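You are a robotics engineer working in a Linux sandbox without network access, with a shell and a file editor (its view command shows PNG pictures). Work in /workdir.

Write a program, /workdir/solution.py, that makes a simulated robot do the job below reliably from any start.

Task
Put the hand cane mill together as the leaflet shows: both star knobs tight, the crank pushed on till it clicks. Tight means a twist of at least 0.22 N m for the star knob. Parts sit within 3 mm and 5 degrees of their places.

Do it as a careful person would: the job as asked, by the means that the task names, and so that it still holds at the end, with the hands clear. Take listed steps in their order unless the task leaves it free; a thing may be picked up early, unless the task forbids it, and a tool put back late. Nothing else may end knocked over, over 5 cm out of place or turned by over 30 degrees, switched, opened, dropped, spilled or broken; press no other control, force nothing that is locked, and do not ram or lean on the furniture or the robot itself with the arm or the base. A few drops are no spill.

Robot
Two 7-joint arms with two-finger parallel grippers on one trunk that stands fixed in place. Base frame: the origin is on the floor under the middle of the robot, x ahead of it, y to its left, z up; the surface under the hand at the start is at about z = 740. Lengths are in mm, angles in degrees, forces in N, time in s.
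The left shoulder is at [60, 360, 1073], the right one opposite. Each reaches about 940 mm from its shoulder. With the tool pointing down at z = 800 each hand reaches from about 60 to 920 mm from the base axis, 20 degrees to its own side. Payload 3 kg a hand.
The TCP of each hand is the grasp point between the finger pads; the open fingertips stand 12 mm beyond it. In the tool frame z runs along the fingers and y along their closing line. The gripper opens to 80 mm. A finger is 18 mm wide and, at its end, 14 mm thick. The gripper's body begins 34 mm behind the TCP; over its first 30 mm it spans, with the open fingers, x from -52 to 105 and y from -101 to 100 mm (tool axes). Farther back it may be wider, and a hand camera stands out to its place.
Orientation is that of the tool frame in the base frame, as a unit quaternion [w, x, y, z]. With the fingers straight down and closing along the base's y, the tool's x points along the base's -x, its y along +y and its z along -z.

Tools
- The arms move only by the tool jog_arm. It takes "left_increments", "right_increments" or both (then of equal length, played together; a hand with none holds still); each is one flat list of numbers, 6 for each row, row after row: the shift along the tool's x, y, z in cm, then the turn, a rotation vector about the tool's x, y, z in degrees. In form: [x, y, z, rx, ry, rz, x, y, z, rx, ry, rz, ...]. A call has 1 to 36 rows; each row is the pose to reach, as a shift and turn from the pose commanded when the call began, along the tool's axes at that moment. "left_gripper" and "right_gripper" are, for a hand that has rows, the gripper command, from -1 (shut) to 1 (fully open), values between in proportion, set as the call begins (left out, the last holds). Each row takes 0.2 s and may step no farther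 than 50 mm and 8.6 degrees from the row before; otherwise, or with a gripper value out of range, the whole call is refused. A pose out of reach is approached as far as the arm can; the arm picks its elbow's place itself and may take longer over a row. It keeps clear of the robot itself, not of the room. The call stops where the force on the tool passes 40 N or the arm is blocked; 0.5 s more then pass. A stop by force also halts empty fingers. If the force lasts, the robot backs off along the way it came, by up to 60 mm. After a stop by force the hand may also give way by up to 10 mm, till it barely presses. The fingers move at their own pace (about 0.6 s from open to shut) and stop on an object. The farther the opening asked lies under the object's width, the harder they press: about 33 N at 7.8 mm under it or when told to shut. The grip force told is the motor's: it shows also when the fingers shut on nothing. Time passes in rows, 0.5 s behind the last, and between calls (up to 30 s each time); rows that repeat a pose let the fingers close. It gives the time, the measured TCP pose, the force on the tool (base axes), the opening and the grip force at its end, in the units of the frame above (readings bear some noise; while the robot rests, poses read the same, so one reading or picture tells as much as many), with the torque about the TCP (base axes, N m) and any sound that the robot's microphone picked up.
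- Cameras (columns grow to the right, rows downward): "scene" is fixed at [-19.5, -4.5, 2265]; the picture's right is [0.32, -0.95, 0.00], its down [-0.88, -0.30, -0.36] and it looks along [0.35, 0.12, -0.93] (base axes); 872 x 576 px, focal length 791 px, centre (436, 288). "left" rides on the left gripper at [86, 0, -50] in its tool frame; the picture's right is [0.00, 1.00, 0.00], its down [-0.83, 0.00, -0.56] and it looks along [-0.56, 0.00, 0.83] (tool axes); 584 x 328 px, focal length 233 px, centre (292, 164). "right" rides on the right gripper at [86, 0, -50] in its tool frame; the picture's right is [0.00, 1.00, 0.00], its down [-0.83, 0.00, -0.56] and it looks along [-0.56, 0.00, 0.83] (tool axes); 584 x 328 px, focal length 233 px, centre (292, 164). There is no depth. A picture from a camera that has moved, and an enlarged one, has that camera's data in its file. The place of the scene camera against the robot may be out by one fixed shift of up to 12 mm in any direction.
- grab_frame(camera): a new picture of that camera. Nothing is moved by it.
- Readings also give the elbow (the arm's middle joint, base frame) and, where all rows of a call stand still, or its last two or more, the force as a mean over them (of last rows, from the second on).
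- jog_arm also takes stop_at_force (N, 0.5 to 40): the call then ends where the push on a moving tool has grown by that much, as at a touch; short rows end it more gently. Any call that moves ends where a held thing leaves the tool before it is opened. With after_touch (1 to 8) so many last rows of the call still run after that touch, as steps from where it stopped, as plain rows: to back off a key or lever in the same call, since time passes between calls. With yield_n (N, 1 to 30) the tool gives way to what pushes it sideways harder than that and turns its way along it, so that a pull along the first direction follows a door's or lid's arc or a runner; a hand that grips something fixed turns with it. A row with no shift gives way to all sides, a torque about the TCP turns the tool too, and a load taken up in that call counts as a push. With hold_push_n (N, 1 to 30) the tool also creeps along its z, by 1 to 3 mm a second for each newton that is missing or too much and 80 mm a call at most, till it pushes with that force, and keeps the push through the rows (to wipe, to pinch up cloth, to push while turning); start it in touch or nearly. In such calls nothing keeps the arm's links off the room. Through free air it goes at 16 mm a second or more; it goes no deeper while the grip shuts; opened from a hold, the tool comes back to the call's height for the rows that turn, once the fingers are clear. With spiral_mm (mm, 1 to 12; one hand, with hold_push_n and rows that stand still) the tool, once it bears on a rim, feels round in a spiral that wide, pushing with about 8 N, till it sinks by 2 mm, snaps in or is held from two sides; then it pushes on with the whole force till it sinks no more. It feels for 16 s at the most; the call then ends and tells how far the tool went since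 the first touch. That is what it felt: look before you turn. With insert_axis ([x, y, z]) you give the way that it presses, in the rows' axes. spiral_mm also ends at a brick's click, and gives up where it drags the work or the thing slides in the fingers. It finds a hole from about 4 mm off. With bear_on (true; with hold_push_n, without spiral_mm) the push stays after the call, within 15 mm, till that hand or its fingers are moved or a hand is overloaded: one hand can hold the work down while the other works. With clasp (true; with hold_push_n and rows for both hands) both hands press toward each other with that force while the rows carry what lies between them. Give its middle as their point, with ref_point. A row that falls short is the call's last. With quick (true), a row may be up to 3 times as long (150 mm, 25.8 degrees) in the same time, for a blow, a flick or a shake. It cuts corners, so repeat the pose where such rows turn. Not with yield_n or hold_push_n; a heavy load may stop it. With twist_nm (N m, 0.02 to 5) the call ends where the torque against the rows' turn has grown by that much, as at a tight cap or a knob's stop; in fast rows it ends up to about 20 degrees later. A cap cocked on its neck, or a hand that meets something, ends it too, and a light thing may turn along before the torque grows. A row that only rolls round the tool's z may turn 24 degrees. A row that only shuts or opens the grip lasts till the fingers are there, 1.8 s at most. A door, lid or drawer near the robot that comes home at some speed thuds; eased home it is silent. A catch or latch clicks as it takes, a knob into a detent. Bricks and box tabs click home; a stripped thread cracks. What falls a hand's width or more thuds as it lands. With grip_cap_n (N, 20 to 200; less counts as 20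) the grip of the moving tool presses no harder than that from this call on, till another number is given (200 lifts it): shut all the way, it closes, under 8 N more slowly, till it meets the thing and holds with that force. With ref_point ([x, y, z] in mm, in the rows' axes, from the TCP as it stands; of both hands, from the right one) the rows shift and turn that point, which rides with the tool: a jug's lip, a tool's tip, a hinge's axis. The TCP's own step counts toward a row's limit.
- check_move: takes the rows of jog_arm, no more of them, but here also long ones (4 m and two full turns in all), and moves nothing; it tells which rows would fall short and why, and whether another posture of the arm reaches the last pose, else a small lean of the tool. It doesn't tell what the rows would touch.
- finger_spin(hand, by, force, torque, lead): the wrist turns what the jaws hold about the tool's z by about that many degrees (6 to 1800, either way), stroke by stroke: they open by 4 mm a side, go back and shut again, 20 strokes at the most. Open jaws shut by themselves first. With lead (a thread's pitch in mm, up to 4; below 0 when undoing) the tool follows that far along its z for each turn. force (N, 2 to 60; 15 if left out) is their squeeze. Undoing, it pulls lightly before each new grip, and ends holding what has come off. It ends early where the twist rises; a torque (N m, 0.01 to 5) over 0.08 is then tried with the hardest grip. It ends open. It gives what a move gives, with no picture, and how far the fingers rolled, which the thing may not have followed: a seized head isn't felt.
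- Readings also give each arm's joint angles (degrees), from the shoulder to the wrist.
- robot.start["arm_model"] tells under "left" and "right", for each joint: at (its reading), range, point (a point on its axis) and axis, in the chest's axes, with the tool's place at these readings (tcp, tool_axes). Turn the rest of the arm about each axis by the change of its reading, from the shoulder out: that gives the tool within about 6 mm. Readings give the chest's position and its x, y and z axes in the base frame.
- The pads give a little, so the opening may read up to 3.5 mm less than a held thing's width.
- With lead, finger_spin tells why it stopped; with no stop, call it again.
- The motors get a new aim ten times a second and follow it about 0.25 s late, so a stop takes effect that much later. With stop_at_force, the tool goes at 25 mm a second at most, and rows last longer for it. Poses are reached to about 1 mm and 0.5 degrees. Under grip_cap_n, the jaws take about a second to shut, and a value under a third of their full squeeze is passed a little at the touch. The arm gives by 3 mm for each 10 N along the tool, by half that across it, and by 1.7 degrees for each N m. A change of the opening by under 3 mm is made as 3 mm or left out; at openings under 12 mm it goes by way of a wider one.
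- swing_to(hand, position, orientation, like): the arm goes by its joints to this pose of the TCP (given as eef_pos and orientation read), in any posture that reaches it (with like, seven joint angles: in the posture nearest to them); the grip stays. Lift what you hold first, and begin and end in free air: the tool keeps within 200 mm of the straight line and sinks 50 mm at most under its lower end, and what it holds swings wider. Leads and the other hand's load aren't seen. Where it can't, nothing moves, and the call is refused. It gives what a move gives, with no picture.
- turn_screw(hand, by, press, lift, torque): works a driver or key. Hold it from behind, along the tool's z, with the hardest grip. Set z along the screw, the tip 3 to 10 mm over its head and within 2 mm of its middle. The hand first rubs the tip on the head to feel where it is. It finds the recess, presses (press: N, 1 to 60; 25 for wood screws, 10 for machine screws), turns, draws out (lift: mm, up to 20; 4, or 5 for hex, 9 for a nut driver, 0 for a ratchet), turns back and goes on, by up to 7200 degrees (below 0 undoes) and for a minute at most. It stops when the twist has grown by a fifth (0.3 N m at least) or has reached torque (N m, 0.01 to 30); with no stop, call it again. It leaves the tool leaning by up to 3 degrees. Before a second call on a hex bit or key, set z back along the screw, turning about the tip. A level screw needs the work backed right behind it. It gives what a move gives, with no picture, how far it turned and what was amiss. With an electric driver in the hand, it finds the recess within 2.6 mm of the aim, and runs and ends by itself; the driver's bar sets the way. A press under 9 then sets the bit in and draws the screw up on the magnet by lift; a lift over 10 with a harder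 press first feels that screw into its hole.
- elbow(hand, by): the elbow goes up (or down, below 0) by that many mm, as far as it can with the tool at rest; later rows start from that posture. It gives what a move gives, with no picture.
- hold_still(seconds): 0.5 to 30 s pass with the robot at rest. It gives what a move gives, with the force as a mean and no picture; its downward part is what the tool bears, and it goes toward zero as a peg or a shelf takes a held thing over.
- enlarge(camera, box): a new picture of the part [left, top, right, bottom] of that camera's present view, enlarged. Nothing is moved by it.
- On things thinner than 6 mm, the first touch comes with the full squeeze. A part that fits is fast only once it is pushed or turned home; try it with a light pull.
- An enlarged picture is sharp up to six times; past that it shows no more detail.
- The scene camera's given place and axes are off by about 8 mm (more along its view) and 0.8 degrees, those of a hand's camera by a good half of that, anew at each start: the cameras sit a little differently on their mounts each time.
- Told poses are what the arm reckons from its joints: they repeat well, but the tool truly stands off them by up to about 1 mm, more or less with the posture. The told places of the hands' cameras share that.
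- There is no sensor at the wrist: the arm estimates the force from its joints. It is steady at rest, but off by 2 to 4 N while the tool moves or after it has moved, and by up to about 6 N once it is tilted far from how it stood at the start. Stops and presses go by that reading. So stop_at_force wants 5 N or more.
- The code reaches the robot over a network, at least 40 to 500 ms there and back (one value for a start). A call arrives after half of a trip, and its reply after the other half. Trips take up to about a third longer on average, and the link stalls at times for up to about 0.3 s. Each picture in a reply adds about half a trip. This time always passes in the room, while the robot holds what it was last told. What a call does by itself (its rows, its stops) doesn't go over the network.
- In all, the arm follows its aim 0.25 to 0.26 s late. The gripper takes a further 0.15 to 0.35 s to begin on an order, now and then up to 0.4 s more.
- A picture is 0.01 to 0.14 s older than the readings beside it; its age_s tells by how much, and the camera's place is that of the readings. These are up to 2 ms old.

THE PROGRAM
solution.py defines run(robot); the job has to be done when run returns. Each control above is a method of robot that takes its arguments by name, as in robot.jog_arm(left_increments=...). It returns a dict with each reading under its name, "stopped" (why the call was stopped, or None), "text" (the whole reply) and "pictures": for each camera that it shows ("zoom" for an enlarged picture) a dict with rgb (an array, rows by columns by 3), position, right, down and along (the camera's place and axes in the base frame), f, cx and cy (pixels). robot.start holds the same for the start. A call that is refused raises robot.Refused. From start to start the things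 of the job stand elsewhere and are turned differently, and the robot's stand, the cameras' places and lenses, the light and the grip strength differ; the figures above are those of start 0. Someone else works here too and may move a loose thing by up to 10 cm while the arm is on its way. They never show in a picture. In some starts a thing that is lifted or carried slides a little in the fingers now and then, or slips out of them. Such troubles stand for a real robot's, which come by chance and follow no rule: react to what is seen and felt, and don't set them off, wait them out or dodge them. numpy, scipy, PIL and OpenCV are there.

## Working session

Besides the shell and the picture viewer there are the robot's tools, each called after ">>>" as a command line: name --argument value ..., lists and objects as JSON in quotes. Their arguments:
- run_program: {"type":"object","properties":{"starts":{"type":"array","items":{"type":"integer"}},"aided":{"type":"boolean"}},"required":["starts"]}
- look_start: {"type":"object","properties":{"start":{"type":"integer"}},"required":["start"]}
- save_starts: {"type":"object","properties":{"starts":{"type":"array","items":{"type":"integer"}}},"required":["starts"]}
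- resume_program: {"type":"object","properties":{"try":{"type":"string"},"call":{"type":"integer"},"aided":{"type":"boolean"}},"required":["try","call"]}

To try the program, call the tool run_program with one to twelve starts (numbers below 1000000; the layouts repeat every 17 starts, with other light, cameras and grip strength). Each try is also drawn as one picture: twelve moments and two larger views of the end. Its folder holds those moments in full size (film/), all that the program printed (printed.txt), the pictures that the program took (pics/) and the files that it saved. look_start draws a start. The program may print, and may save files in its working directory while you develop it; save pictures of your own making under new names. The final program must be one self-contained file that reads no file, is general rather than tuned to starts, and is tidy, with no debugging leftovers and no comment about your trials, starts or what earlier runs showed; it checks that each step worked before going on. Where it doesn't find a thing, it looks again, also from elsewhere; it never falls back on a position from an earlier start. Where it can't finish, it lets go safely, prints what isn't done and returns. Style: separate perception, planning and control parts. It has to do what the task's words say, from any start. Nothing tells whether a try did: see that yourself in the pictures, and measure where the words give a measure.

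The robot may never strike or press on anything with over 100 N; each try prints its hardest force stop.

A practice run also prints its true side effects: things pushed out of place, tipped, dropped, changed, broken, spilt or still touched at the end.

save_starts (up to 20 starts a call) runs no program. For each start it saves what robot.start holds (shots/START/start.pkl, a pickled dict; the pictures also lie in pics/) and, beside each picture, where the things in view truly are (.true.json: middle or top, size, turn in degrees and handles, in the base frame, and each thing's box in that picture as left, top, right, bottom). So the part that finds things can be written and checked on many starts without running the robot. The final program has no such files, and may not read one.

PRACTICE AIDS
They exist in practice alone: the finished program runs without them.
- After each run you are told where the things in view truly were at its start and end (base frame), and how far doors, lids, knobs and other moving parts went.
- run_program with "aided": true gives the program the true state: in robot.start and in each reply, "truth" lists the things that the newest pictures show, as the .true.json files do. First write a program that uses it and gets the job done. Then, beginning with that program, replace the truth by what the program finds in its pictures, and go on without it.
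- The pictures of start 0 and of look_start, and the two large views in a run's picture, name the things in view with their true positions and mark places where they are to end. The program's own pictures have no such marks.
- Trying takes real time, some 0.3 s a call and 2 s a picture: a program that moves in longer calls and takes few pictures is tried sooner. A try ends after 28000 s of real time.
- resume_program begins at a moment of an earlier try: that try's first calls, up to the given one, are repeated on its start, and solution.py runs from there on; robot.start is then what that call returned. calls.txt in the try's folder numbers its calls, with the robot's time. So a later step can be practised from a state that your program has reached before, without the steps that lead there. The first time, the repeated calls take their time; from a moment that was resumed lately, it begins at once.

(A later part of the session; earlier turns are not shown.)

```bash
cd /workdir; cat src/60_arm.py src/40_steps.py src/35_scene.py
```

```text
# =============================================================================
# Control
# =============================================================================

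TOUCH = 8.0
SHUT = 0.4


class Arm:
    """One arm with its gripper and camera. It keeps track of its pose and of what it holds."""

    def __init__(self, robot, hand):
        self.robot = robot
        self.hand = hand
        self.linkage = Linkage(robot.start, hand)
        self.camera = Camera(robot, hand)
        self.reply = robot.start
        self.pose = self.measured
        self.lens = inverse(self.pose) @ View(robot.start["pictures"][hand]).told
        self.held = None
        self.within = np.eye(4)
        outward = np.sign(self.linkage.shoulder[1])
        self.rest = shift(*self.linkage.shoulder + (40, 330 * outward, 60)) @ turn(z=60 * outward) @ DOWN
        self.lookout = shift(500, 120 + 180 * outward, TABLE + 700) @ turn(y=-15) @ turn(z=90) @ DOWN @ inverse(self.lens)

    def reading(self, name):
        return np.array(self.reply[f"{self.hand}_{name}"])

    @property
    def measured(self):
        pose = shift(*self.reading("eef_pos"))
        pose[:3, :3] = Rotation.from_quat(np.roll(self.reading("orientation"), -1)).as_matrix()
        return pose

    @property
    def joints(self):
        return self.reading("joint angles")

    @property
    def opening(self):
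        return round(float(self.reading("grip_width")), 1)

    @property
    def solids(self):
        return [self.linkage.solid(self.joints), (hand_shape(round(self.opening)), self.pose)]

    def call(self, control, **arguments):
        try:
            self.reply = getattr(self.robot, control)(**arguments)
        except self.robot.Refused as refusal:
            raise Setback(f"the {self.hand} arm refused a move: {refusal}") from refusal
        self.pose = self.measured
        if self.held:
            self.held.pose = self.pose @ self.within
            if self.opening <= SHUT:
                thing, self.held = self.held, None
                raise Mislaid(thing, "slipped out of the fingers")
        return self.reply["stopped"] or ""

    def heard(self, *sounds):
        return any(sound in (self.reply.get("heard") or "") for sound in sounds)

    def is_at(self, pose, distance, angle):
        return np.less(apart(self.pose, pose), (distance, angle)).all()

    def jog(self, poses, stride=40.0, opening=None, **options):
        """Takes the tool through some poses and tells why it was stopped, if it was."""
        rows = []
        for start, end in zip([self.pose, *poses], poses):
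            count = int(max(np.divide(apart(start, end), (stride, 8)))) + 1
            rows += [blend(start, end, (k + 1) / count) for k in range(count)]
        if opening is not None:
            options[f"{self.hand}_gripper"] = opening / 40 - 1
        batch = list(itertools.takewhile(lambda row: apart(self.pose, row)[1] < 170, rows[:36]))
        increments = np.array([unscrew(inverse(self.pose) @ row) for row in batch]) * [0.1, 0.1, 0.1, 1, 1, 1]
        stopped = self.call("jog_arm", **{f"{self.hand}_increments": increments.ravel().tolist()}, **options)
        if stopped or len(batch) == len(rows) or not self.is_at(batch[-1], 30, 6):
            return stopped
        return self.jog(rows[len(batch):], stride * 1.1, **options)

    def move(self, poses, stride=40.0, opening=None):
        """A move through free air."""
        stopped = self.jog(poses, stride, opening)
        if stopped or not self.is_at(poses[-1], 6, 3):
            raise Setback(f"the {self.hand} hand did not arrive: {stopped or 'out of reach'}")

    def feel(self, poses, stride=5.0, force=TOUCH):
        """A slow move that ends at a touch. Tells how far short of its end it stayed."""
        stopped = self.jog(poses, stride, stop_at_force=force)
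        short = apart(self.pose, poses[-1])[0]
        return short if stopped or short > 5 else 0.0

    def aim(self, pose, axis):
        """Brings the held part to a pose, most exactly across the axis along which it is to go on."""
        self.feel([pose @ inverse(self.within)] * 2)
        for _ in range(4):
            error = (pose - self.held.pose)[:3, 3]
            error -= axis * (error @ axis)
            if np.linalg.norm(error) < 0.45:
                return
            self.feel([shift(*error) @ self.pose])

    def slide(self, point, axis, stride, force=TOUCH):
        """Moves the held part along an axis till it is level with a point. Tells how much of the way is left."""
        self.feel([shift(*axis * self.way_left(point, axis)) @ self.pose], stride, force)
        return self.way_left(point, axis)

    def way_left(self, point, axis):
        return (point - self.held.pose[:3, 3]) @ axis

    def spiral(self, axis, radius):
        """Feels round for the opening on whose rim the held part bears."""
        self.jog([self.pose] * 3, hold_push_n=TOUCH, spiral_mm=radius, insert_axis=(axis @ self.pose[:3, :3]).tolist())

    def swing(self, pose):
        """A move by the joints high over the table, which leaves the arm in an easy posture.
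        Where the robot finds no such way, the hand first goes a part of it on an arc."""
        orientation = np.roll(Rotation.from_matrix(pose[:3, :3]).as_quat(), 1)
        for _ in range(8):
            try:
                return self.call("swing_to", hand=self.hand, position=pose[:3, 3].tolist(),
                                 orientation=orientation.tolist(), like=self.linkage.posture(pose).tolist())
            except Setback:
                self.move(self.linkage.way_across(self.joints, self.pose, pose)[:10])
                self.raise_elbow()

    def raise_elbow(self):
        if abs(self.joints[2]) > 25:
            self.call("elbow", hand=self.hand, by=300)

    def grasp(self, thing, grip):
        """Shuts the fingers and tells whether they hold something of the expected width."""
        soft = thing.kind is BUFFER
        self.jog([self.pose], opening=0, grip_cap_n=20 if soft else 200)
        if max(grip.width - grip.play - (10 if soft else 4.5), SHUT) < self.opening < grip.width + grip.play + 3:
            x, _, z = (inverse(self.pose) @ thing.pose @ grip.pose)[:3, 3]
            self.held, self.within = thing, shift(x, 0, z) @ inverse(grip.pose)
        return self.held is not None

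    def lift(self):
        self.move([shift(z=height) @ self.pose for height in (6, HOVER)], 15)

    def spin(self, twist):
        """Turns a knob down its thread. Tells why that was stopped, if it was."""
        self.held = None
        return self.call("finger_spin", hand=self.hand, by=1800, force=15, torque=twist, lead=PITCH)

    def release(self, opening):
        self.held = None
        self.jog([self.pose], opening=opening)

    def look(self, spot=None, radius=None):
        """A view of the hand's camera and, where that helps, an enlarged one round a spot."""
        view = self.camera.view()
        self.pose = view.told @ inverse(self.lens)
        if self.held:
            self.held.pose = self.pose @ self.within
        view.blockers = [(fingers_shape(self.opening), self.pose)]
        close = view if spot is None else self.camera.close_up(view, spot, radius)
        return [view] if close is view else [view, close]


# =============================================================================
# Planning
# =============================================================================


class Setback(Exception):
    """Something did not go as planned; the step may be tried again."""


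class Mislaid(Setback):
    """A part is not where it was taken to be."""

    def __init__(self, thing, how):
        super().__init__(f"the {thing.kind.name} {how}")
        self.thing = thing


@dataclass(frozen=True, eq=False)
class Seat:
    """A part's place in the axes of its base, the offsets from it at which the hand stops to look
    on the way in, and how far the part may slide home by itself where the hand can't follow."""
    kind: Kind
    pose: np.ndarray
    stations: tuple
    slide: float = 0.0
    base: Kind = FRAME

    def entries(self, scene):
        """The poses in which the part can be put in."""
        pose = scene.fitted(self.base).pose @ self.pose
        return [pose, pose @ DOWN] if self.kind is CRANK else self.kind.twins(pose)

    def homes(self, scene):
        """The poses in which the part may end: a knob stops at any angle, and the crank swings down."""
        pose = scene.fitted(self.base).pose @ self.pose
        if self.kind is CRANK:
            return [pose @ turn(y=90 + angle) for angle in sorted(range(-30, 31, 2), key=abs)]
        if self.kind.period < 180:
            return [pose @ turn(z=angle) for angle in range(0, int(self.kind.period), 4)]
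        return [pose]


def lowered(kind, pose, heights, base=FRAME):
    return Seat(kind, pose, tuple((0, 0, height - pose[2, 3]) for height in heights), base=base)


def in_slots(kind, level, entry, slide):
    """On its way down a slot, a part uses the play to keep off the ends of the rollers."""
    return [Seat(kind, shift(0, side * UPRIGHT, level) @ turn(z=90),
                 ((0, 0, ABOVE_ALL - level), (0, 0, entry - level), (0, 0.6 * side * (kind is not BUFFER), -1)), slide)
            for side in SIDES]


def tucking(home, side):
    """The poses by which the cover goes into its pocket: a back corner dips in first, and its foot
    is kept against the rim while it is stood up. Each stage is a shift and a turn of that corner."""
    corner = shift(-16, 36 * side)
    stages = [(3, -2.2, 13, -3, -9), (3, -2.2, 2.7, -3, -9), (-2.5, 2.5, 2.7, -3, -9), (-3, 2.2, 2.7, 0, -9),
              (-4, 1, 2.7, 0, -4.5), (-5, 0, 2, 0, 0), (0, 0, -1, 0, 0)]
    return [home @ corner @ screw([x, y * side, z, roll * side, pitch, 0]) @ inverse(corner) for x, y, z, roll, pitch in stages]


LOWER_AXIS, UPPER_AXIS = 72.0, 121.0
ABOVE_ALL = STUD_TOP + 22
THREAD_TOP = 172.6
LEAFLET_STEPS = [
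    [lowered(PAN, shift(z=PLATE) @ turn(z=90), (ABOVE_ALL, 24, PLATE - 1))],
    [lowered(SIEVE, shift(z=PAN_LEDGE), (ABOVE_ALL, 30, PAN_LEDGE - 1), base=PAN)],
    in_slots(LOW_BLOCK, LOWER_AXIS - 18, POST_TOP + 4, 80),
    [lowered(SHORT_ROLLER, shift(z=LOWER_AXIS), (ABOVE_ALL + 20, LOWER_AXIS + 28, LOWER_AXIS - 1))],
    in_slots(TALL_BLOCK, LOWER_AXIS, POST_TOP + 4, 30),
    [lowered(LONG_ROLLER, shift(z=UPPER_AXIS), (ABOVE_ALL + 20, UPPER_AXIS + 28, UPPER_AXIS - 1))],
    in_slots(PINNED_BLOCK, UPPER_AXIS, POST_TOP + 4, 22),
    in_slots(BUFFER, UPPER_AXIS + 18, UPPER_AXIS + 35, 6),
    [lowered(BRIDGE, shift(z=POST_TOP) @ turn(z=90), (ABOVE_ALL, STUD_TOP + 4, POST_TOP - 1))],
    [lowered(KNOB, shift(side * STUD, side * UPRIGHT, POST_TOP + 10), (ABOVE_ALL, STUD_TOP + 4, THREAD_TOP - 1.5))
     for side in SIDES],
    [Seat(COVER, shift(0, POCKET, PLATE) @ turn(z=-90), ((0, 8, 200), (0, 8, 40), (0, 0, 16)))],
    [Seat(CRANK, shift(0, 21 - LONG_SHAFT, UPPER_AXIS), ((0, -48, 0), (0, -26, 0), (0, -11, 0)))],
]


@dataclass(frozen=True, eq=False)
class Grip:
    """The tool's pose in a part's axes, the width between the pads, and by how much that may turn out otherwise."""
    pose: np.ndarray
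    width: float
    play: float = 0.0


def from_above(width, point, headings, offsets=(0,)):
    return [Grip(shift(*point) @ turn(z=angle) @ DOWN @ shift(x=offset), width) for angle in headings for offset in offsets]


def about_pads(pads, angle, tilt):
    """The tool's pose with the middle of its pads at a point, at some heading and tilt about the closing line."""
    return shift(*pads) @ turn(z=angle) @ DOWN @ turn(y=tilt) @ shift(z=-5)


def all_round(width, points, headings, play=0.0):
    """Grips from every side about a closing line."""
    return [Grip(about_pads(point, angle, tilt), width, play)
            for point, angle, tilt in itertools.product(points, headings, range(-180, 180, 6))]


def block_moving_grips(height):
    deep, shallow = (6.8, height - 6.8), (height - 0.5,)
    return (all_round(25, itertools.product([0], (-9, 0, 9), deep), [90])
            + all_round(38, itertools.product((-10, 10), [0], deep), [0], 1)
            + all_round(25, itertools.product([0], (-15, 15), shallow), [90], 3)
            + all_round(38, itertools.product((-15, -6, 6, 15), [0], shallow), [0], 3))


def roller_moving_grips():
    return all_round(43.6, [(0, 12, 0)], [90, -90]) + all_round(43.6, [(0, -14, 0), (0, 34, 0)], [90, -90], 8)


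def rough_grips(thing):
    """Grips at any heading over a small part's middle; the part may turn as the fingers shut."""
    corners = apply(thing.pose, thing.kind.shape.corners)
    pads = (*thing.middle[:2], corners[:, 2].max() - 6.5)
    tools = [about_pads(pads, angle, tilt) for angle in range(0, 360, 15) for tilt in range(-45, 46, 15)]
    grips = [Grip(inverse(thing.pose) @ tool, 2 * abs((corners - pads) @ tool[:3, 1]).max(), ROUGH) for tool in tools]
    return [grip for grip in grips if grip.width < 72]


ROUGH = 30.0

# The grips with which a part can be put into its seat.
FITTING_GRIPS = {
    PAN: from_above(2.5, (0, 53.75, 26.5), [0, 180]),
    SIEVE: from_above(4.8, (0, 0, 17.5), [0], (4.3, 2, 6.6)),
    LOW_BLOCK: from_above(25, (0, 0, 20.8), [90], (-10, 10)),
    TALL_BLOCK: from_above(25, (0, 0, 50), [90], (-10, 10)),
    PINNED_BLOCK: from_above(25, (0, 0, 20.8), [90], (-8, 8)),
    SHORT_ROLLER: from_above(43.6, (0, 4, 3), [-90]),
    LONG_ROLLER: from_above(43.6, (0, 4, 3), [-90]),
    BUFFER: from_above(22, (0, 0, 18), [0]),
    BRIDGE: from_above(58, (0, 0, 13.5), [0]),
    KNOB: from_above(32.5, (0, 0, 24), [90]),
    COVER: from_above(72, (-7, 0, 145), [0]),
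    CRANK: [Grip(side @ shift(0, -7, 8) @ turn(x=21) @ turn(z=-90) @ DOWN, 24) for side in (turn(), DOWN)],
}

# Further grips, with which a part can be moved to a better place on the table.
MOVING_GRIPS = {
    PAN: all_round(2.5, [(0, 53.75, 22)], [0, 180]) + all_round(2.5, [(41.75, 0, 15)], [90, -90]),
    SIEVE: all_round(4.8, [(0, 0, 14)], [0]) + all_round(76.4, itertools.product([0], (-40, -20, 20, 40), [1.4]), [90]),
    LOW_BLOCK: block_moving_grips(17.8),
    TALL_BLOCK: block_moving_grips(49),
    PINNED_BLOCK: block_moving_grips(17.8) + all_round(8, [(0, 0, 27)], range(0, 180, 30), 4),
    SHORT_ROLLER: roller_moving_grips(),
    LONG_ROLLER: roller_moving_grips(),
    BUFFER: all_round(22, [(0, 0, 11)], [0]),
    BRIDGE: all_round(58, [(0, 0, 10.5)], [0]) + all_round(58, itertools.product((-45, -22, 22, 45), [0], [10.5]), [0], 8),
    KNOB: all_round(32.5, [(0, 0, 20)], [90]) + all_round(36, [(0, 0, 17), (0, 0, 21)], [0], 3),
    COVER: (all_round(72, itertools.product([0], [0], (133, 10, 72)), [0, 180])
            + all_round(32, itertools.product([0], (-30, 30), (133, 10, 72)), [90, -90], 2)
            + all_round(2, itertools.product([9], (-35, 35), (110, 25, 72)), [0, 180], 6)),
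    CRANK: all_round(7, [(55, -20, 0)], [0, 180]) + all_round(22.8, [(88.7, -42, 0)], [90, -90], 3),
}


def calibrate(views, frame):
    """A hand camera's error on its mount and the frame's pose, from views of the frame and the fingers."""
    correction, guess = np.eye(4), frame
    slack = np.array([4, 4, 10, 0.5, 0.5, 0.5, 10, 10, 0.5, 0.03, 0.03, 3])
    for reach in (14, 12, 9, 7, 5, 4, 3, 2, 1.5, 1, 0.6):
        matches, levers = [], []
        for view in views:
            view.pose = view.told @ correction
            matches.append(EdgeMatch(view, FRAME.shape, frame, reach))
            levers.append(np.c_[-matches[-1].levers(view.pose), matches[-1].levers(frame)])
            if reach < 3:
                matches.append(EdgeMatch(view, *view.blockers[0], reach))
                levers.append(np.pad(-matches[-1].levers(view.pose), ((0, 0), (0, 6))))
        step = settle(matches, levers, np.r_[unscrew(correction), unscrew(inverse(guess) @ frame)], slack, reach)
        correction, frame = correction @ screw(step[:6]), frame @ screw(step[6:])
    for view in views:
        view.pose = view.told @ correction
    return correction, frame


@lru_cache(maxsize=20)
def squeezed_buffer(opening):
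    squeeze = np.diag([1, min((opening + 0.8) / 22, 1), 1, 1])
    return replace(BUFFER, shape=Shape([piece.moved(squeeze) for piece in BUFFER.shape.pieces], 1.0))


def held_pose(views, thing, tool, opening, others):
    """Where a thing is in the fingers: as it was, unless it is clearly seen to have slid or turned."""
    kind = squeezed_buffer(opening) if thing.kind is BUFFER else thing.kind
    sag = 3 if kind is PAN else 0.4
    roll = FIXED if kind.period == ROUND else 0.4
    firm, slid = [0.4, 0.3, 0.4, sag, 0.7, roll], [4, 0.3, 4, sag, 6, 7 * roll]
    clearly, found = 0.03 if kind is COVER else 0.08, []
    for slack, reach, doubt in ((firm, 3, 0), (slid, 2, clearly), (slid, 6, clearly), (slid, 12, clearly + 0.04)):
        pose = fit(views, kind.shape, thing.pose, slack, reach, others, tool)
        found.append((rated(views, kind, pose, others), doubt))
    return max(found, key=lambda entry: entry[0].score - entry[1])[0]


class Camera:
    def __init__(self, robot, name):
        self.robot = robot
        self.name = name
        self.correction = np.eye(4)
        self.clarity = 1.0

    def view(self, blockers=()):
        return View(self.robot.grab_frame(camera=self.name)["pictures"][self.name], self.correction, self.clarity, blockers)

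    def close_up(self, view, spot, radius):
        """An enlarged view round a spot of the present view, or that view itself if little would be gained."""
        zoom = min(view.size[1] / (2 * radius * view.scale(spot)), 4 if view.scale(spot) > 0.4 else 6)
        if zoom < 1.4:
            return view
        half = view.size / zoom / 2
        middle = np.clip(view.project(spot), half, view.size - half)
        reply = self.robot.enlarge(camera=self.name, box=[int(edge) for edge in (*middle - half, *middle + half)])
        return View(reply["pictures"]["zoom"], self.correction, self.clarity, view.blockers)

    def align(self, view, frame):
        """Takes out the camera's error, given where the frame truly stands. Tells whether that worked."""
        views = [self.close_up(view, frame.middle, 190)]
        level = search(views, FRAME, frame.pose, 60, 6).pose
        pose = fit(views, FRAME.shape, level, [10, 10, 10, 1, 1, 1], 4, axes=shift(*frame.middle))
        self.correction = inverse(view.told) @ frame.pose @ inverse(pose) @ view.pose
        return rated(views, FRAME, pose).convinces


# Kinds that look alike go together. The ones that are easiest to tell come first.
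FAMILIES = [(COVER,), (BRIDGE,), (LEAFLET,), (BUFFER,), (KNOB,), (LONG_ROLLER, SHORT_ROLLER), (RACK,),
            (PINNED_BLOCK, LOW_BLOCK, TALL_BLOCK), (CRANK,), (PAN, SIEVE)]
SUPPORTS = (FRAME, PAN, SIEVE, SHORT_ROLLER, LONG_ROLLER, BRIDGE, RACK, STAND)
HARD_TO_TELL = (SHORT_ROLLER, COVER)


def in_place(pose, places):
    return any(np.less(apart(pose, place), (3, 5)).all() for place in places)


def family_of(kind):
    return next(family for family in FAMILIES if kind in family)


class Scene:
    """What is known to stand where on the table, and which sightings have turned out to be mirages."""

    def __init__(self):
        self.frame = None
        self.table = Shape([box((150, 950), 850, 2000)])
        self.things = []
        self.strangers = []
        self.mirages = []
        self.last_seen = {}

    def solids(self, without=None):
        return [thing.solid for thing in self.things if thing is not without]

    def loose(self, kind):
        return [thing for thing in self.things if thing.loose and thing.kind is kind]

    def fitted(self, kind):
        return next(thing for thing in self.things if not thing.loose and thing.kind is kind)

    def missing(self, family):
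        return [kind for kind in family for _ in range(kind.count - sum(thing.kind is kind for thing in self.things))]

    def likes(self, kind):
        """The kinds that may be taken for one, as far as any of them are still to be fitted."""
        return [like for like in family_of(kind) if self.loose(like) or self.missing([like])]

    def forget(self, thing):
        self.things = [other for other in self.things if other is not thing]
        if not thing.doubtful:
            self.last_seen[thing.kind] = thing.spot

    def note(self, thing):
        """Adds a thing seen from close by. If it is one too many, the others of its kind have to be found anew."""
        if not self.missing([thing.kind]):
            for other in self.loose(thing.kind):
                self.forget(other)
        self.things.append(thing)

    # With a camera that overlooks the table

    def find_frame(self, camera, overview):
        self.things = [replace(frame, loose=False) for frame in survey(camera, overview, [FRAME], [], self.table)]
        self.frame = next(iter(self.things), None)
        return self.frame

    def find_missing(self, camera, overview, tumbled):
        for family in FAMILIES:
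            if self.missing(family):
                known = self.things + [mirage for mirage in self.mirages if mirage.kind in family]
                found = survey(camera, overview, self.missing(family), known, self.table, tumbled)
                self.things += [replace(thing, doubtful=tumbled or thing.kind in HARD_TO_TELL) for thing in found]
        if self.missing([STAND]):
            self.things += [Thing(STAND, bridge.pose @ shift(z=-BRIDGE.level)) for bridge in self.loose(BRIDGE)]
        for thing in self.things:
            thing.loose &= thing.kind not in (LEAFLET, RACK, STAND)

    def take_stock(self, camera, overview):
        """Finds the table and those things on it that have not been seen clearly. Tells whether all have now."""
        def is_faint(thing):
            return thing.loose and thing.score < thing.kind.chance + 0.1

        bare = bare_table(overview, self.frame)
        self.table = table_top(overview, self.frame, bare)
        self.things = [thing for thing in self.things if not (is_faint(thing) and self.is_in_view(overview, thing))]
        self.find_missing(camera, overview, tumbled=False)
        self.strangers = strangers(overview, self.table, bare, self.solids())
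        return not any(map(self.missing, FAMILIES)) and not any(map(is_faint, self.things))

    def is_in_view(self, overview, thing):
        return (overview.shows(overview.project(apply(thing.pose, thing.kind.shape.corners))).all()
                and share_in_sight(overview.eye, thing, overview.blockers + self.solids(thing)) > 0.8)

    def is_gone(self, camera, overview, thing):
        shape, others = thing.kind.shape, self.solids(thing)
        if not self.is_in_view(overview, thing):
            return False
        pose = fit([overview], shape, thing.pose, standing_slack(3), 3, others, shift(*thing.middle))
        if rated([overview], thing.kind, pose, others).score > FAIR_MATCH:
            return False
        view = camera.close_up(overview, thing.middle, 2 * shape.radius)
        return search([view], thing.kind, thing.pose, 10, 20, others).score < FAIR_MATCH

    def refresh(self, camera, overview):
        """Forgets the loose things that are seen to be gone, and looks for all that are missing."""
        for thing in self.things:
            if thing.loose and self.is_gone(camera, overview, thing):
                self.forget(thing)
        self.find_missing(camera, overview, tumbled=True)

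    # With the near views of a hand camera

    def inspect(self, views, thing):
        """Measures a loose thing from close by, which also shows whether it was taken for its like."""
        others = self.solids(thing)
        seen = best(search(views, thing.kind, thing.pose, radius, span, others) for radius, span in ((0, 4), (10, 20)))
        return reconsider(views, seen, self.likes(thing.kind), others)

    def touch_up(self, views, thing):
        """Corrects a loose thing's pose if the views happen to show it clearly."""
        if views[-1].shows(views[-1].project(thing.middle), 20):
            seen = search(views, thing.kind, thing.pose, 9, 6, self.solids(thing))
            if seen.score > 1.2 * thing.kind.chance:
                thing.pose = seen.pose

    def remeasure(self, views, thing):
        """A fixed thing's pose as the arm reckons it in its present posture."""
        others = self.solids(thing)
        pose = fit(views, thing.kind.shape, thing.pose, [0.5, 0.5, 0.3, 0.03, 0.03, 0.1], 2, others)
        return pose if rated(views, thing.kind, pose, others).score > FAIR_MATCH else thing.pose

    def confirm(self, views, thing, poses):
        """Whether the views show a thing in one of some poses; if so, that pose is noted."""
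        others = self.solids(thing)
        guess = best(rated(views, thing.kind, pose, others) for pose in poses).pose
        pose = fit(views, thing.kind.shape, guess, [1.5, 1.5, 0.2, 0.2, 0.2, 2], 3, others, shift(*guess[:3, 3]))
        thing.score = rated(views, thing.kind, pose, others).score
        seen = thing.score > FAIR_MATCH and in_place(pose, poses)
        if seen:
            thing.pose = pose
        return seen

    def leads(self, views, kind):
        """The likeliest spots for a missing thing, which may lie on another."""
        others = [thing.solid for thing in self.things
                  if thing.kind not in SUPPORTS or kind.tint in (None, thing.kind.tint)]
        return blobs(views, kind, others, self.table, np.arange(8, 200, 6), 3)

    def identify(self, views, kind, spot, guesses):
        """Works out how a missing thing of a kind, or its like, lies at a spot. Tells whether one is there."""
        others, kinds = self.solids(), self.likes(kind)

        def likeliest(*groups):
            above = [thing for thing in itertools.chain(*groups) if thing.kind.shape.bottom(thing.pose) > TABLE - 4]
            return best([Thing(kind, shift(*spot)), *above])

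        seen = likeliest(*(recognise(views, like, spot, like.lies, others) for like in kinds))
        askew = likeliest([search(views, seen.kind, seen.pose, 0, 0, others, free=True)],
                          (search(views, kind, guess, 5, 60, others, free=True) for guess in guesses))
        if max(seen.score, askew.score) < 1.4 * kind.chance:
            askew = likeliest([askew], recognise_askew(views, kind, spot, others))
        seen = reconsider(views, askew if askew.score > seen.score + 0.07 else seen, kinds, others)
        if seen.convinces:
            self.note(seen)
        else:
            self.mirages.append(Thing(kind, guesses[0]))
        return seen.convinces
```

```bash
cd /workdir; cat dev/lg.sh dev/ctx.sh; grep -n -i "rubber" runs/038_start26/log.txt | head -20 | cut -c1-220
```

```text
#!/bin/bash
# lg.sh 011_10 [FROM_PATTERN] [all]  : log without (or with) call lines
f=/workdir/runs/${1/_/_start}/log.txt
sed -n "/${2:-.}/,\$p" $f | grep -v '^  File\|^    \|^Traceback\|^<run_path\|^$' | if [ -n "$3" ]; then cat; else grep -v '^  [0-9].*\] $\|remeasure frame'; fi | sed "s/'stop_at_force'/sf/; s/'gripper'/g/; s/ jog_a//" | cut -c1-${W:-170}
#!/bin/bash
# ctx.sh 025_12 PATTERN BEFORE AFTER [N]: call lines round the first N matches
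grep -m${5:-1} -B$3 -A$4 -- "$2" /workdir/runs/${1/_/_start}/log.txt | sed -E "s/ q \[[^]]*\]/${Q:+&}/; s/'stop_at_force'/sf/; s/'gripper'/g/; s/ jog_a//; s/, 'insert_axis': \[[^]]*\]//; s/'stopped': .stopped in //" | cut -c1-${W:-210}
201:refresh scene gone rubber buffer [628 -377 748] 0.68 up [0.0 -0.0 1.0] truth-est [-134.9 378.6 0.0] tilt 0
350:==== STEP 7 rubber buffer call 450 t 787.0
365:leads rubber ['[981 -441 748]', '[966 -438 754]', '[951 -438 760]'] <55>
371:identify rubber [981 -441 748] False <56>
376:identify rubber [966 -438 754] False <57>
381:identify rubber [951 -438 760] False <58>
386:leads rubber ['[1017 -393 772]', '[1002 -396 778]', '[1032 -387 766]'] <59>
392:identify rubber [1017 -393 772] False <60>
397:identify rubber [1002 -396 778] False <61>
402:identify rubber [1032 -387 766] False <62>
407:leads rubber [] <63>
412:leads rubber ['[1017 -444 748]', '[1005 -432 754]', '[990 -420 760]'] <64>
418:identify rubber [1017 -444 748] False <65>
423:identify rubber [1005 -432 754] False <66>
428:identify rubber [990 -420 760] False <67>
436:leads rubber [] <68>
445:leads rubber [] <69>
449:leads rubber [] <70>
455:leads rubber [] <71>
460:leads rubber [] <72>
```

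```bash
cd /workdir; sed -n 1,14p runs/038_start26/log.txt | cut -c1-200; grep -n "gone\|STEP" runs/038_start26/log.txt | head -20 | cut -c1-200; sed -n 165,206p runs/038_start26/log.txt | sed -E "s/ q \[[^]]*\]//" | cut -c1-220; ls runs/038_start26 | head -30
```

```text
  1 2s l jog_a n6  [609.3 250.9 1079.9] F [1 -1 -3] M [0.15 0.14 -0.03] w 80.1 q [8 2 4 115 -0 63 11] 
  2 5s l swing n0  [100.1 690.1 1132.8] F [2 0 -3] M [0.09 0.26 0.14] w 80.1 q [-82 -42 -1 147 -1 74 -22] 
  3 7s r jog_a n5  [471.2 -240.9 1079.5] F [-0 2 1] M [-0.10 0.05 0.07] w 80.1 q [9 -21 7 140 3 62 14] 
  4 10s r swing n0  [99.8 -689.6 1133.3] F [-1 -0 -1] M [0.15 -0.13 0.21] w 80.1 q [-81 -42 -2 147 -1 74 -22] 
  7 15s l swing n0  [576.5 143.4 1079.8] F [1 -1 -1] M [0.03 0.13 0.01] w 80.1 q [14 2 9 115 -0 63 -83] 
  8 18s l jog_a n8 {'gripper': 0.75} [633.2 120.8 965.1] F [-1 1 -3] M [-0.10 0.05 -0.12] w 69.9 q [14 19 9 110 -4 52 -80] 
  10 23s l jog_a n15 {'gripper': 0.0} [598.1 104.1 965.0] F [2 0 -2] M [0.00 0.24 -0.03] w 40.0 q [24 15 1 115 -0 50 0] 
  12 27s l jog_a n15 {'gripper': -0.6} [607.7 66.6 964.8] F [0 -0 -1] M [0.03 0.13 0.00] w 16.1 q [35 19 -7 109 3 52 81] 
calib [0.31 2.10 0.73 -0.13 -0.51 0.03] frame [608.06 74.18 739.86 -0.00 0.01 1.87] score 0.64 <1>
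  14 30s l jog_a n8  [553.5 96.5 1080.3] F [-0 -1 -2] M [0.16 -0.04 0.01] w 16.1 q [35 2 -7 115 0 63 83] 
  15 34s l swing n0  [99.7 690.2 1133.0] F [1 -0 -3] M [0.01 0.34 0.04] w 16.1 q [-82 -42 -1 147 -1 74 -22] 
  16 39s r swing n0  [483.6 6.8 1079.9] F [-2 2 0] M [-0.25 -0.28 0.10] w 80.1 q [34 2 7 115 -0 63 83] 
  17 41s r jog_a n9 {'gripper': 0.75} [585.8 93.5 964.7] F [-1 0 -0] M [-0.06 -0.04 0.22] w 69.9 q [40 31 1 90 -0 59 83] 
  19 46s r jog_a n15 {'gripper': 0.0} [585.2 54.9 964.6] F [-1 -0 -0] M [0.14 0.12 0.35] w 40.0 q [27 28 13 97 -7 57 4] 
22:==== STEP 0 juice pan call 58 t 58.8
49:==== STEP 1 pulp sieve call 83 t 126.7
79:==== STEP 2 low bearing block call 112 t 181.6
102:refresh scene gone low bearing block [483 58 749] 0.64 up [0.0 -0.0 1.0] truth-est [1.6 0.5 0.1] tilt 0
133:==== STEP 3 short roller call 176 t 303.0
165:==== STEP 4 tall bearing block call 208 t 369.0
201:refresh scene gone rubber buffer [628 -377 748] 0.68 up [0.0 -0.0 1.0] truth-est [-134.9 378.6 0.0] tilt 0
250:==== STEP 5 long roller call 319 t 575.9
291:==== STEP 6 pinned bearing block call 370 t 672.1
350:==== STEP 7 rubber buffer call 450 t 787.0
==== STEP 4 tall bearing block call 208 t 369.0
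PLAN tall bearing block right seat from [740 -182] to [606 133 812] cost 2+1 w 25 lean 0
  210 373s l jog_a n8  [558.5 105.3 1079.4] F [1 0 -1] M [-0.04 0.25 -0.05] w 51.2 
  211 377s l swing n0  [99.5 689.5 1133.7] F [-0 0 -3] M [-0.08 0.21 -0.05] w 51.2 
  212 381s r swing n0  [600.2 -211.0 1079.5] F [1 -2 -1] M [0.29 0.09 0.48] w 31.7 
  213 384s r jog_a n12 {'gripper': -0.03} [733.8 -174.2 855.4] F [-0 -0 3] M [0.07 0.18 0.30] w 38.7 
inspect tall b  0.71 [0.3 0.9 -0.0 0.0 -0.0 -0.2] truth-est [0.4 0.5 -0.5] tilt 0 <26>
  216 389s r jog_a n14 {'stop_at_force': 8.0} [733.9 -173.3 789.8] F [1 -1 2] M [0.13 0.27 0.18] w 38.7 
  217 390s r jog_a n1 {'grip_cap_n': 200, 'gripper': -1.0} [734.1 -173.3 790.1] F [0 -2 3] M [0.26 0.22 0.17] w 25.0 
  218 392s r jog_a n5  [733.8 -173.1 854.6] F [-2 0 -3] M [0.01 -0.07 0.18] w 25.0 
  219 396s r jog_a n18  [596.9 133.1 990.7] F [-0 2 -3] M [-0.14 0.02 0.35] w 25.0 
held tall b 0.74 [-0.3 0.0 0.3 -0.3 -0.3 0.1] truth-est [0.4 -0.1 0.1] tilt 0 <27>
remeasure frame True [0.3 -0.7 0.0 -0.0 0.0 0.0]
  222 398s r jog_a n2 {'stop_at_force': 8.0} [595.7 132.7 992.0] F [1 0 -3] M [0.04 0.12 0.38] w 25.0 
  223 399s r jog_a n1 {'stop_at_force': 8.0} [596.7 132.0 992.0] F [1 2 -2] M [-0.08 0.20 0.30] w 25.0 
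  224 402s r jog_a n9 {'stop_at_force': 8.0} [596.6 132.2 949.0] F [0 3 -3] M [-0.41 0.14 0.33] w 25.0 
held tall b 0.77 [-0.1 -0.0 0.2 -0.0 -0.3 0.0] truth-est [0.1 -0.4 0.4] tilt 1 <28>
remeasure frame True [0.2 -0.4 0.3 0.0 0.0 0.0]
  227 404s r jog_a n2 {'stop_at_force': 8.0} [596.4 132.1 949.4] F [1 2 -1] M [-0.24 0.14 0.20] w 25.0 
  228 408s r jog_a n16 {'stop_at_force': 8.0} [596.1 132.5 872.3] F [0 2 0] M [-0.08 0.22 0.46] w 25.0 
  229 409s r jog_a n1 {'gripper': -0.2} [596.7 133.0 873.1] F [0 1 0] M [-0.03 0.05 0.26] w 32.0 
  230 411s r jog_a n7  [595.5 131.9 966.2] F [2 1 0] M [-0.07 0.17 0.10] w 32.0 
confirm tall b True 0.52 vis 0.28 [-1.1 -0.5 -0.0 -0.0 -0.1 -0.4] truth-est [-0.2 0.2 -0.2] tilt 0 <29>
PLAN tall bearing block left seat from [506 -279] to [609 16 812] cost 2+1 w 25 lean 0
  234 416s r jog_a n10  [471.4 19.0 1078.6] F [-1 -0 0] M [0.21 -0.06 0.16] w 32.0 
  235 420s r swing n0  [99.9 -689.5 1133.1] F [-0 2 -0] M [0.12 0.02 0.16] w 32.0 
  236 424s l swing n0  [373.7 -103.3 1080.0] F [0 0 -2] M [0.00 0.07 0.18] w 51.2 
  237 428s l jog_a n13 {'gripper': -0.03} [499.0 -286.8 855.1] F [-0 -1 -0] M [0.02 0.08 0.08] w 39.0 
inspect tall b  0.73 [0.7 -2.9 -0.0 -0.0 0.0 -0.2] truth-est [-0.2 -0.8 -0.5] tilt 0 <30>
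  240 432s l jog_a n14 {'stop_at_force': 8.0} [500.5 -283.3 789.8] F [-0 -1 1] M [0.19 0.13 -0.01] w 39.0 
  241 434s l jog_a n1 {'grip_cap_n': 200, 'gripper': -1.0} [500.4 -283.3 789.7] F [-1 -1 1] M [0.19 0.10 -0.02] w 25.0 
  242 435s l jog_a n5  [500.3 -283.3 854.4] F [1 0 -7] M [-0.04 0.19 -0.02] w 25.0 
  243 438s l jog_a n26  [516.3 -259.4 995.4] F [1 2 -2] M [-0.36 0.11 -0.01] w 0.0 ## {'stopped': 'stopped in row 7 (left hand): the held thing left the tool', 'heard': 'thud, thud'}
!! SETBACK the tall bearing block slipped out of the fingers
  244 440s l jog_a n11  [391.8 -90.6 1079.5] F [1 -0 -2] M [0.09 0.09 -0.05] w 0.0 ## {'heard': 'thud, thud, thud, thud'}
  245 445s l swing n0  [99.9 690.1 1132.8] F [1 0 -1] M [0.04 0.21 -0.10] w 0.0 
refresh scene gone rubber buffer [628 -377 748] 0.68 up [0.0 -0.0 1.0] truth-est [-134.9 378.6 0.0] tilt 0
refresh scene new tall bearing block [622 -392 752] 0.75 up [-1.0 0.0 0.0] truth-est [-0.4 2.1 -0.5] tilt 90
  255 455s r swing n0  [619.4 -396.7 1079.5] F [2 1 0] M [-0.02 0.11 0.19] w 32.0 
  256 459s r jog_a n11 {'gripper': 1.0} [631.0 -397.2 862.7] F [-2 2 -0] M [-0.04 -0.07 0.19] w 79.8 
  259 465s r jog_a n25 {'gripper': 1.0} [615.5 -387.0 862.9] F [0 -1 -0] M [0.15 0.17 0.08] w 79.8 
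  260 467s r jog_a n4 {'gripper': 1.0} [613.8 -387.5 861.8] F [1 -0 0] M [0.03 0.10 0.18] w 79.8 
calls.txt
dbg
film
film.png
log.txt
pics
printed.txt
solution.py
state00_c58.pkl
state01_c83.pkl
state02_c112.pkl
state03_c176.pkl
state04_c208.pkl
state05_c319.pkl
state06_c370.pkl
state07_c450.pkl
```

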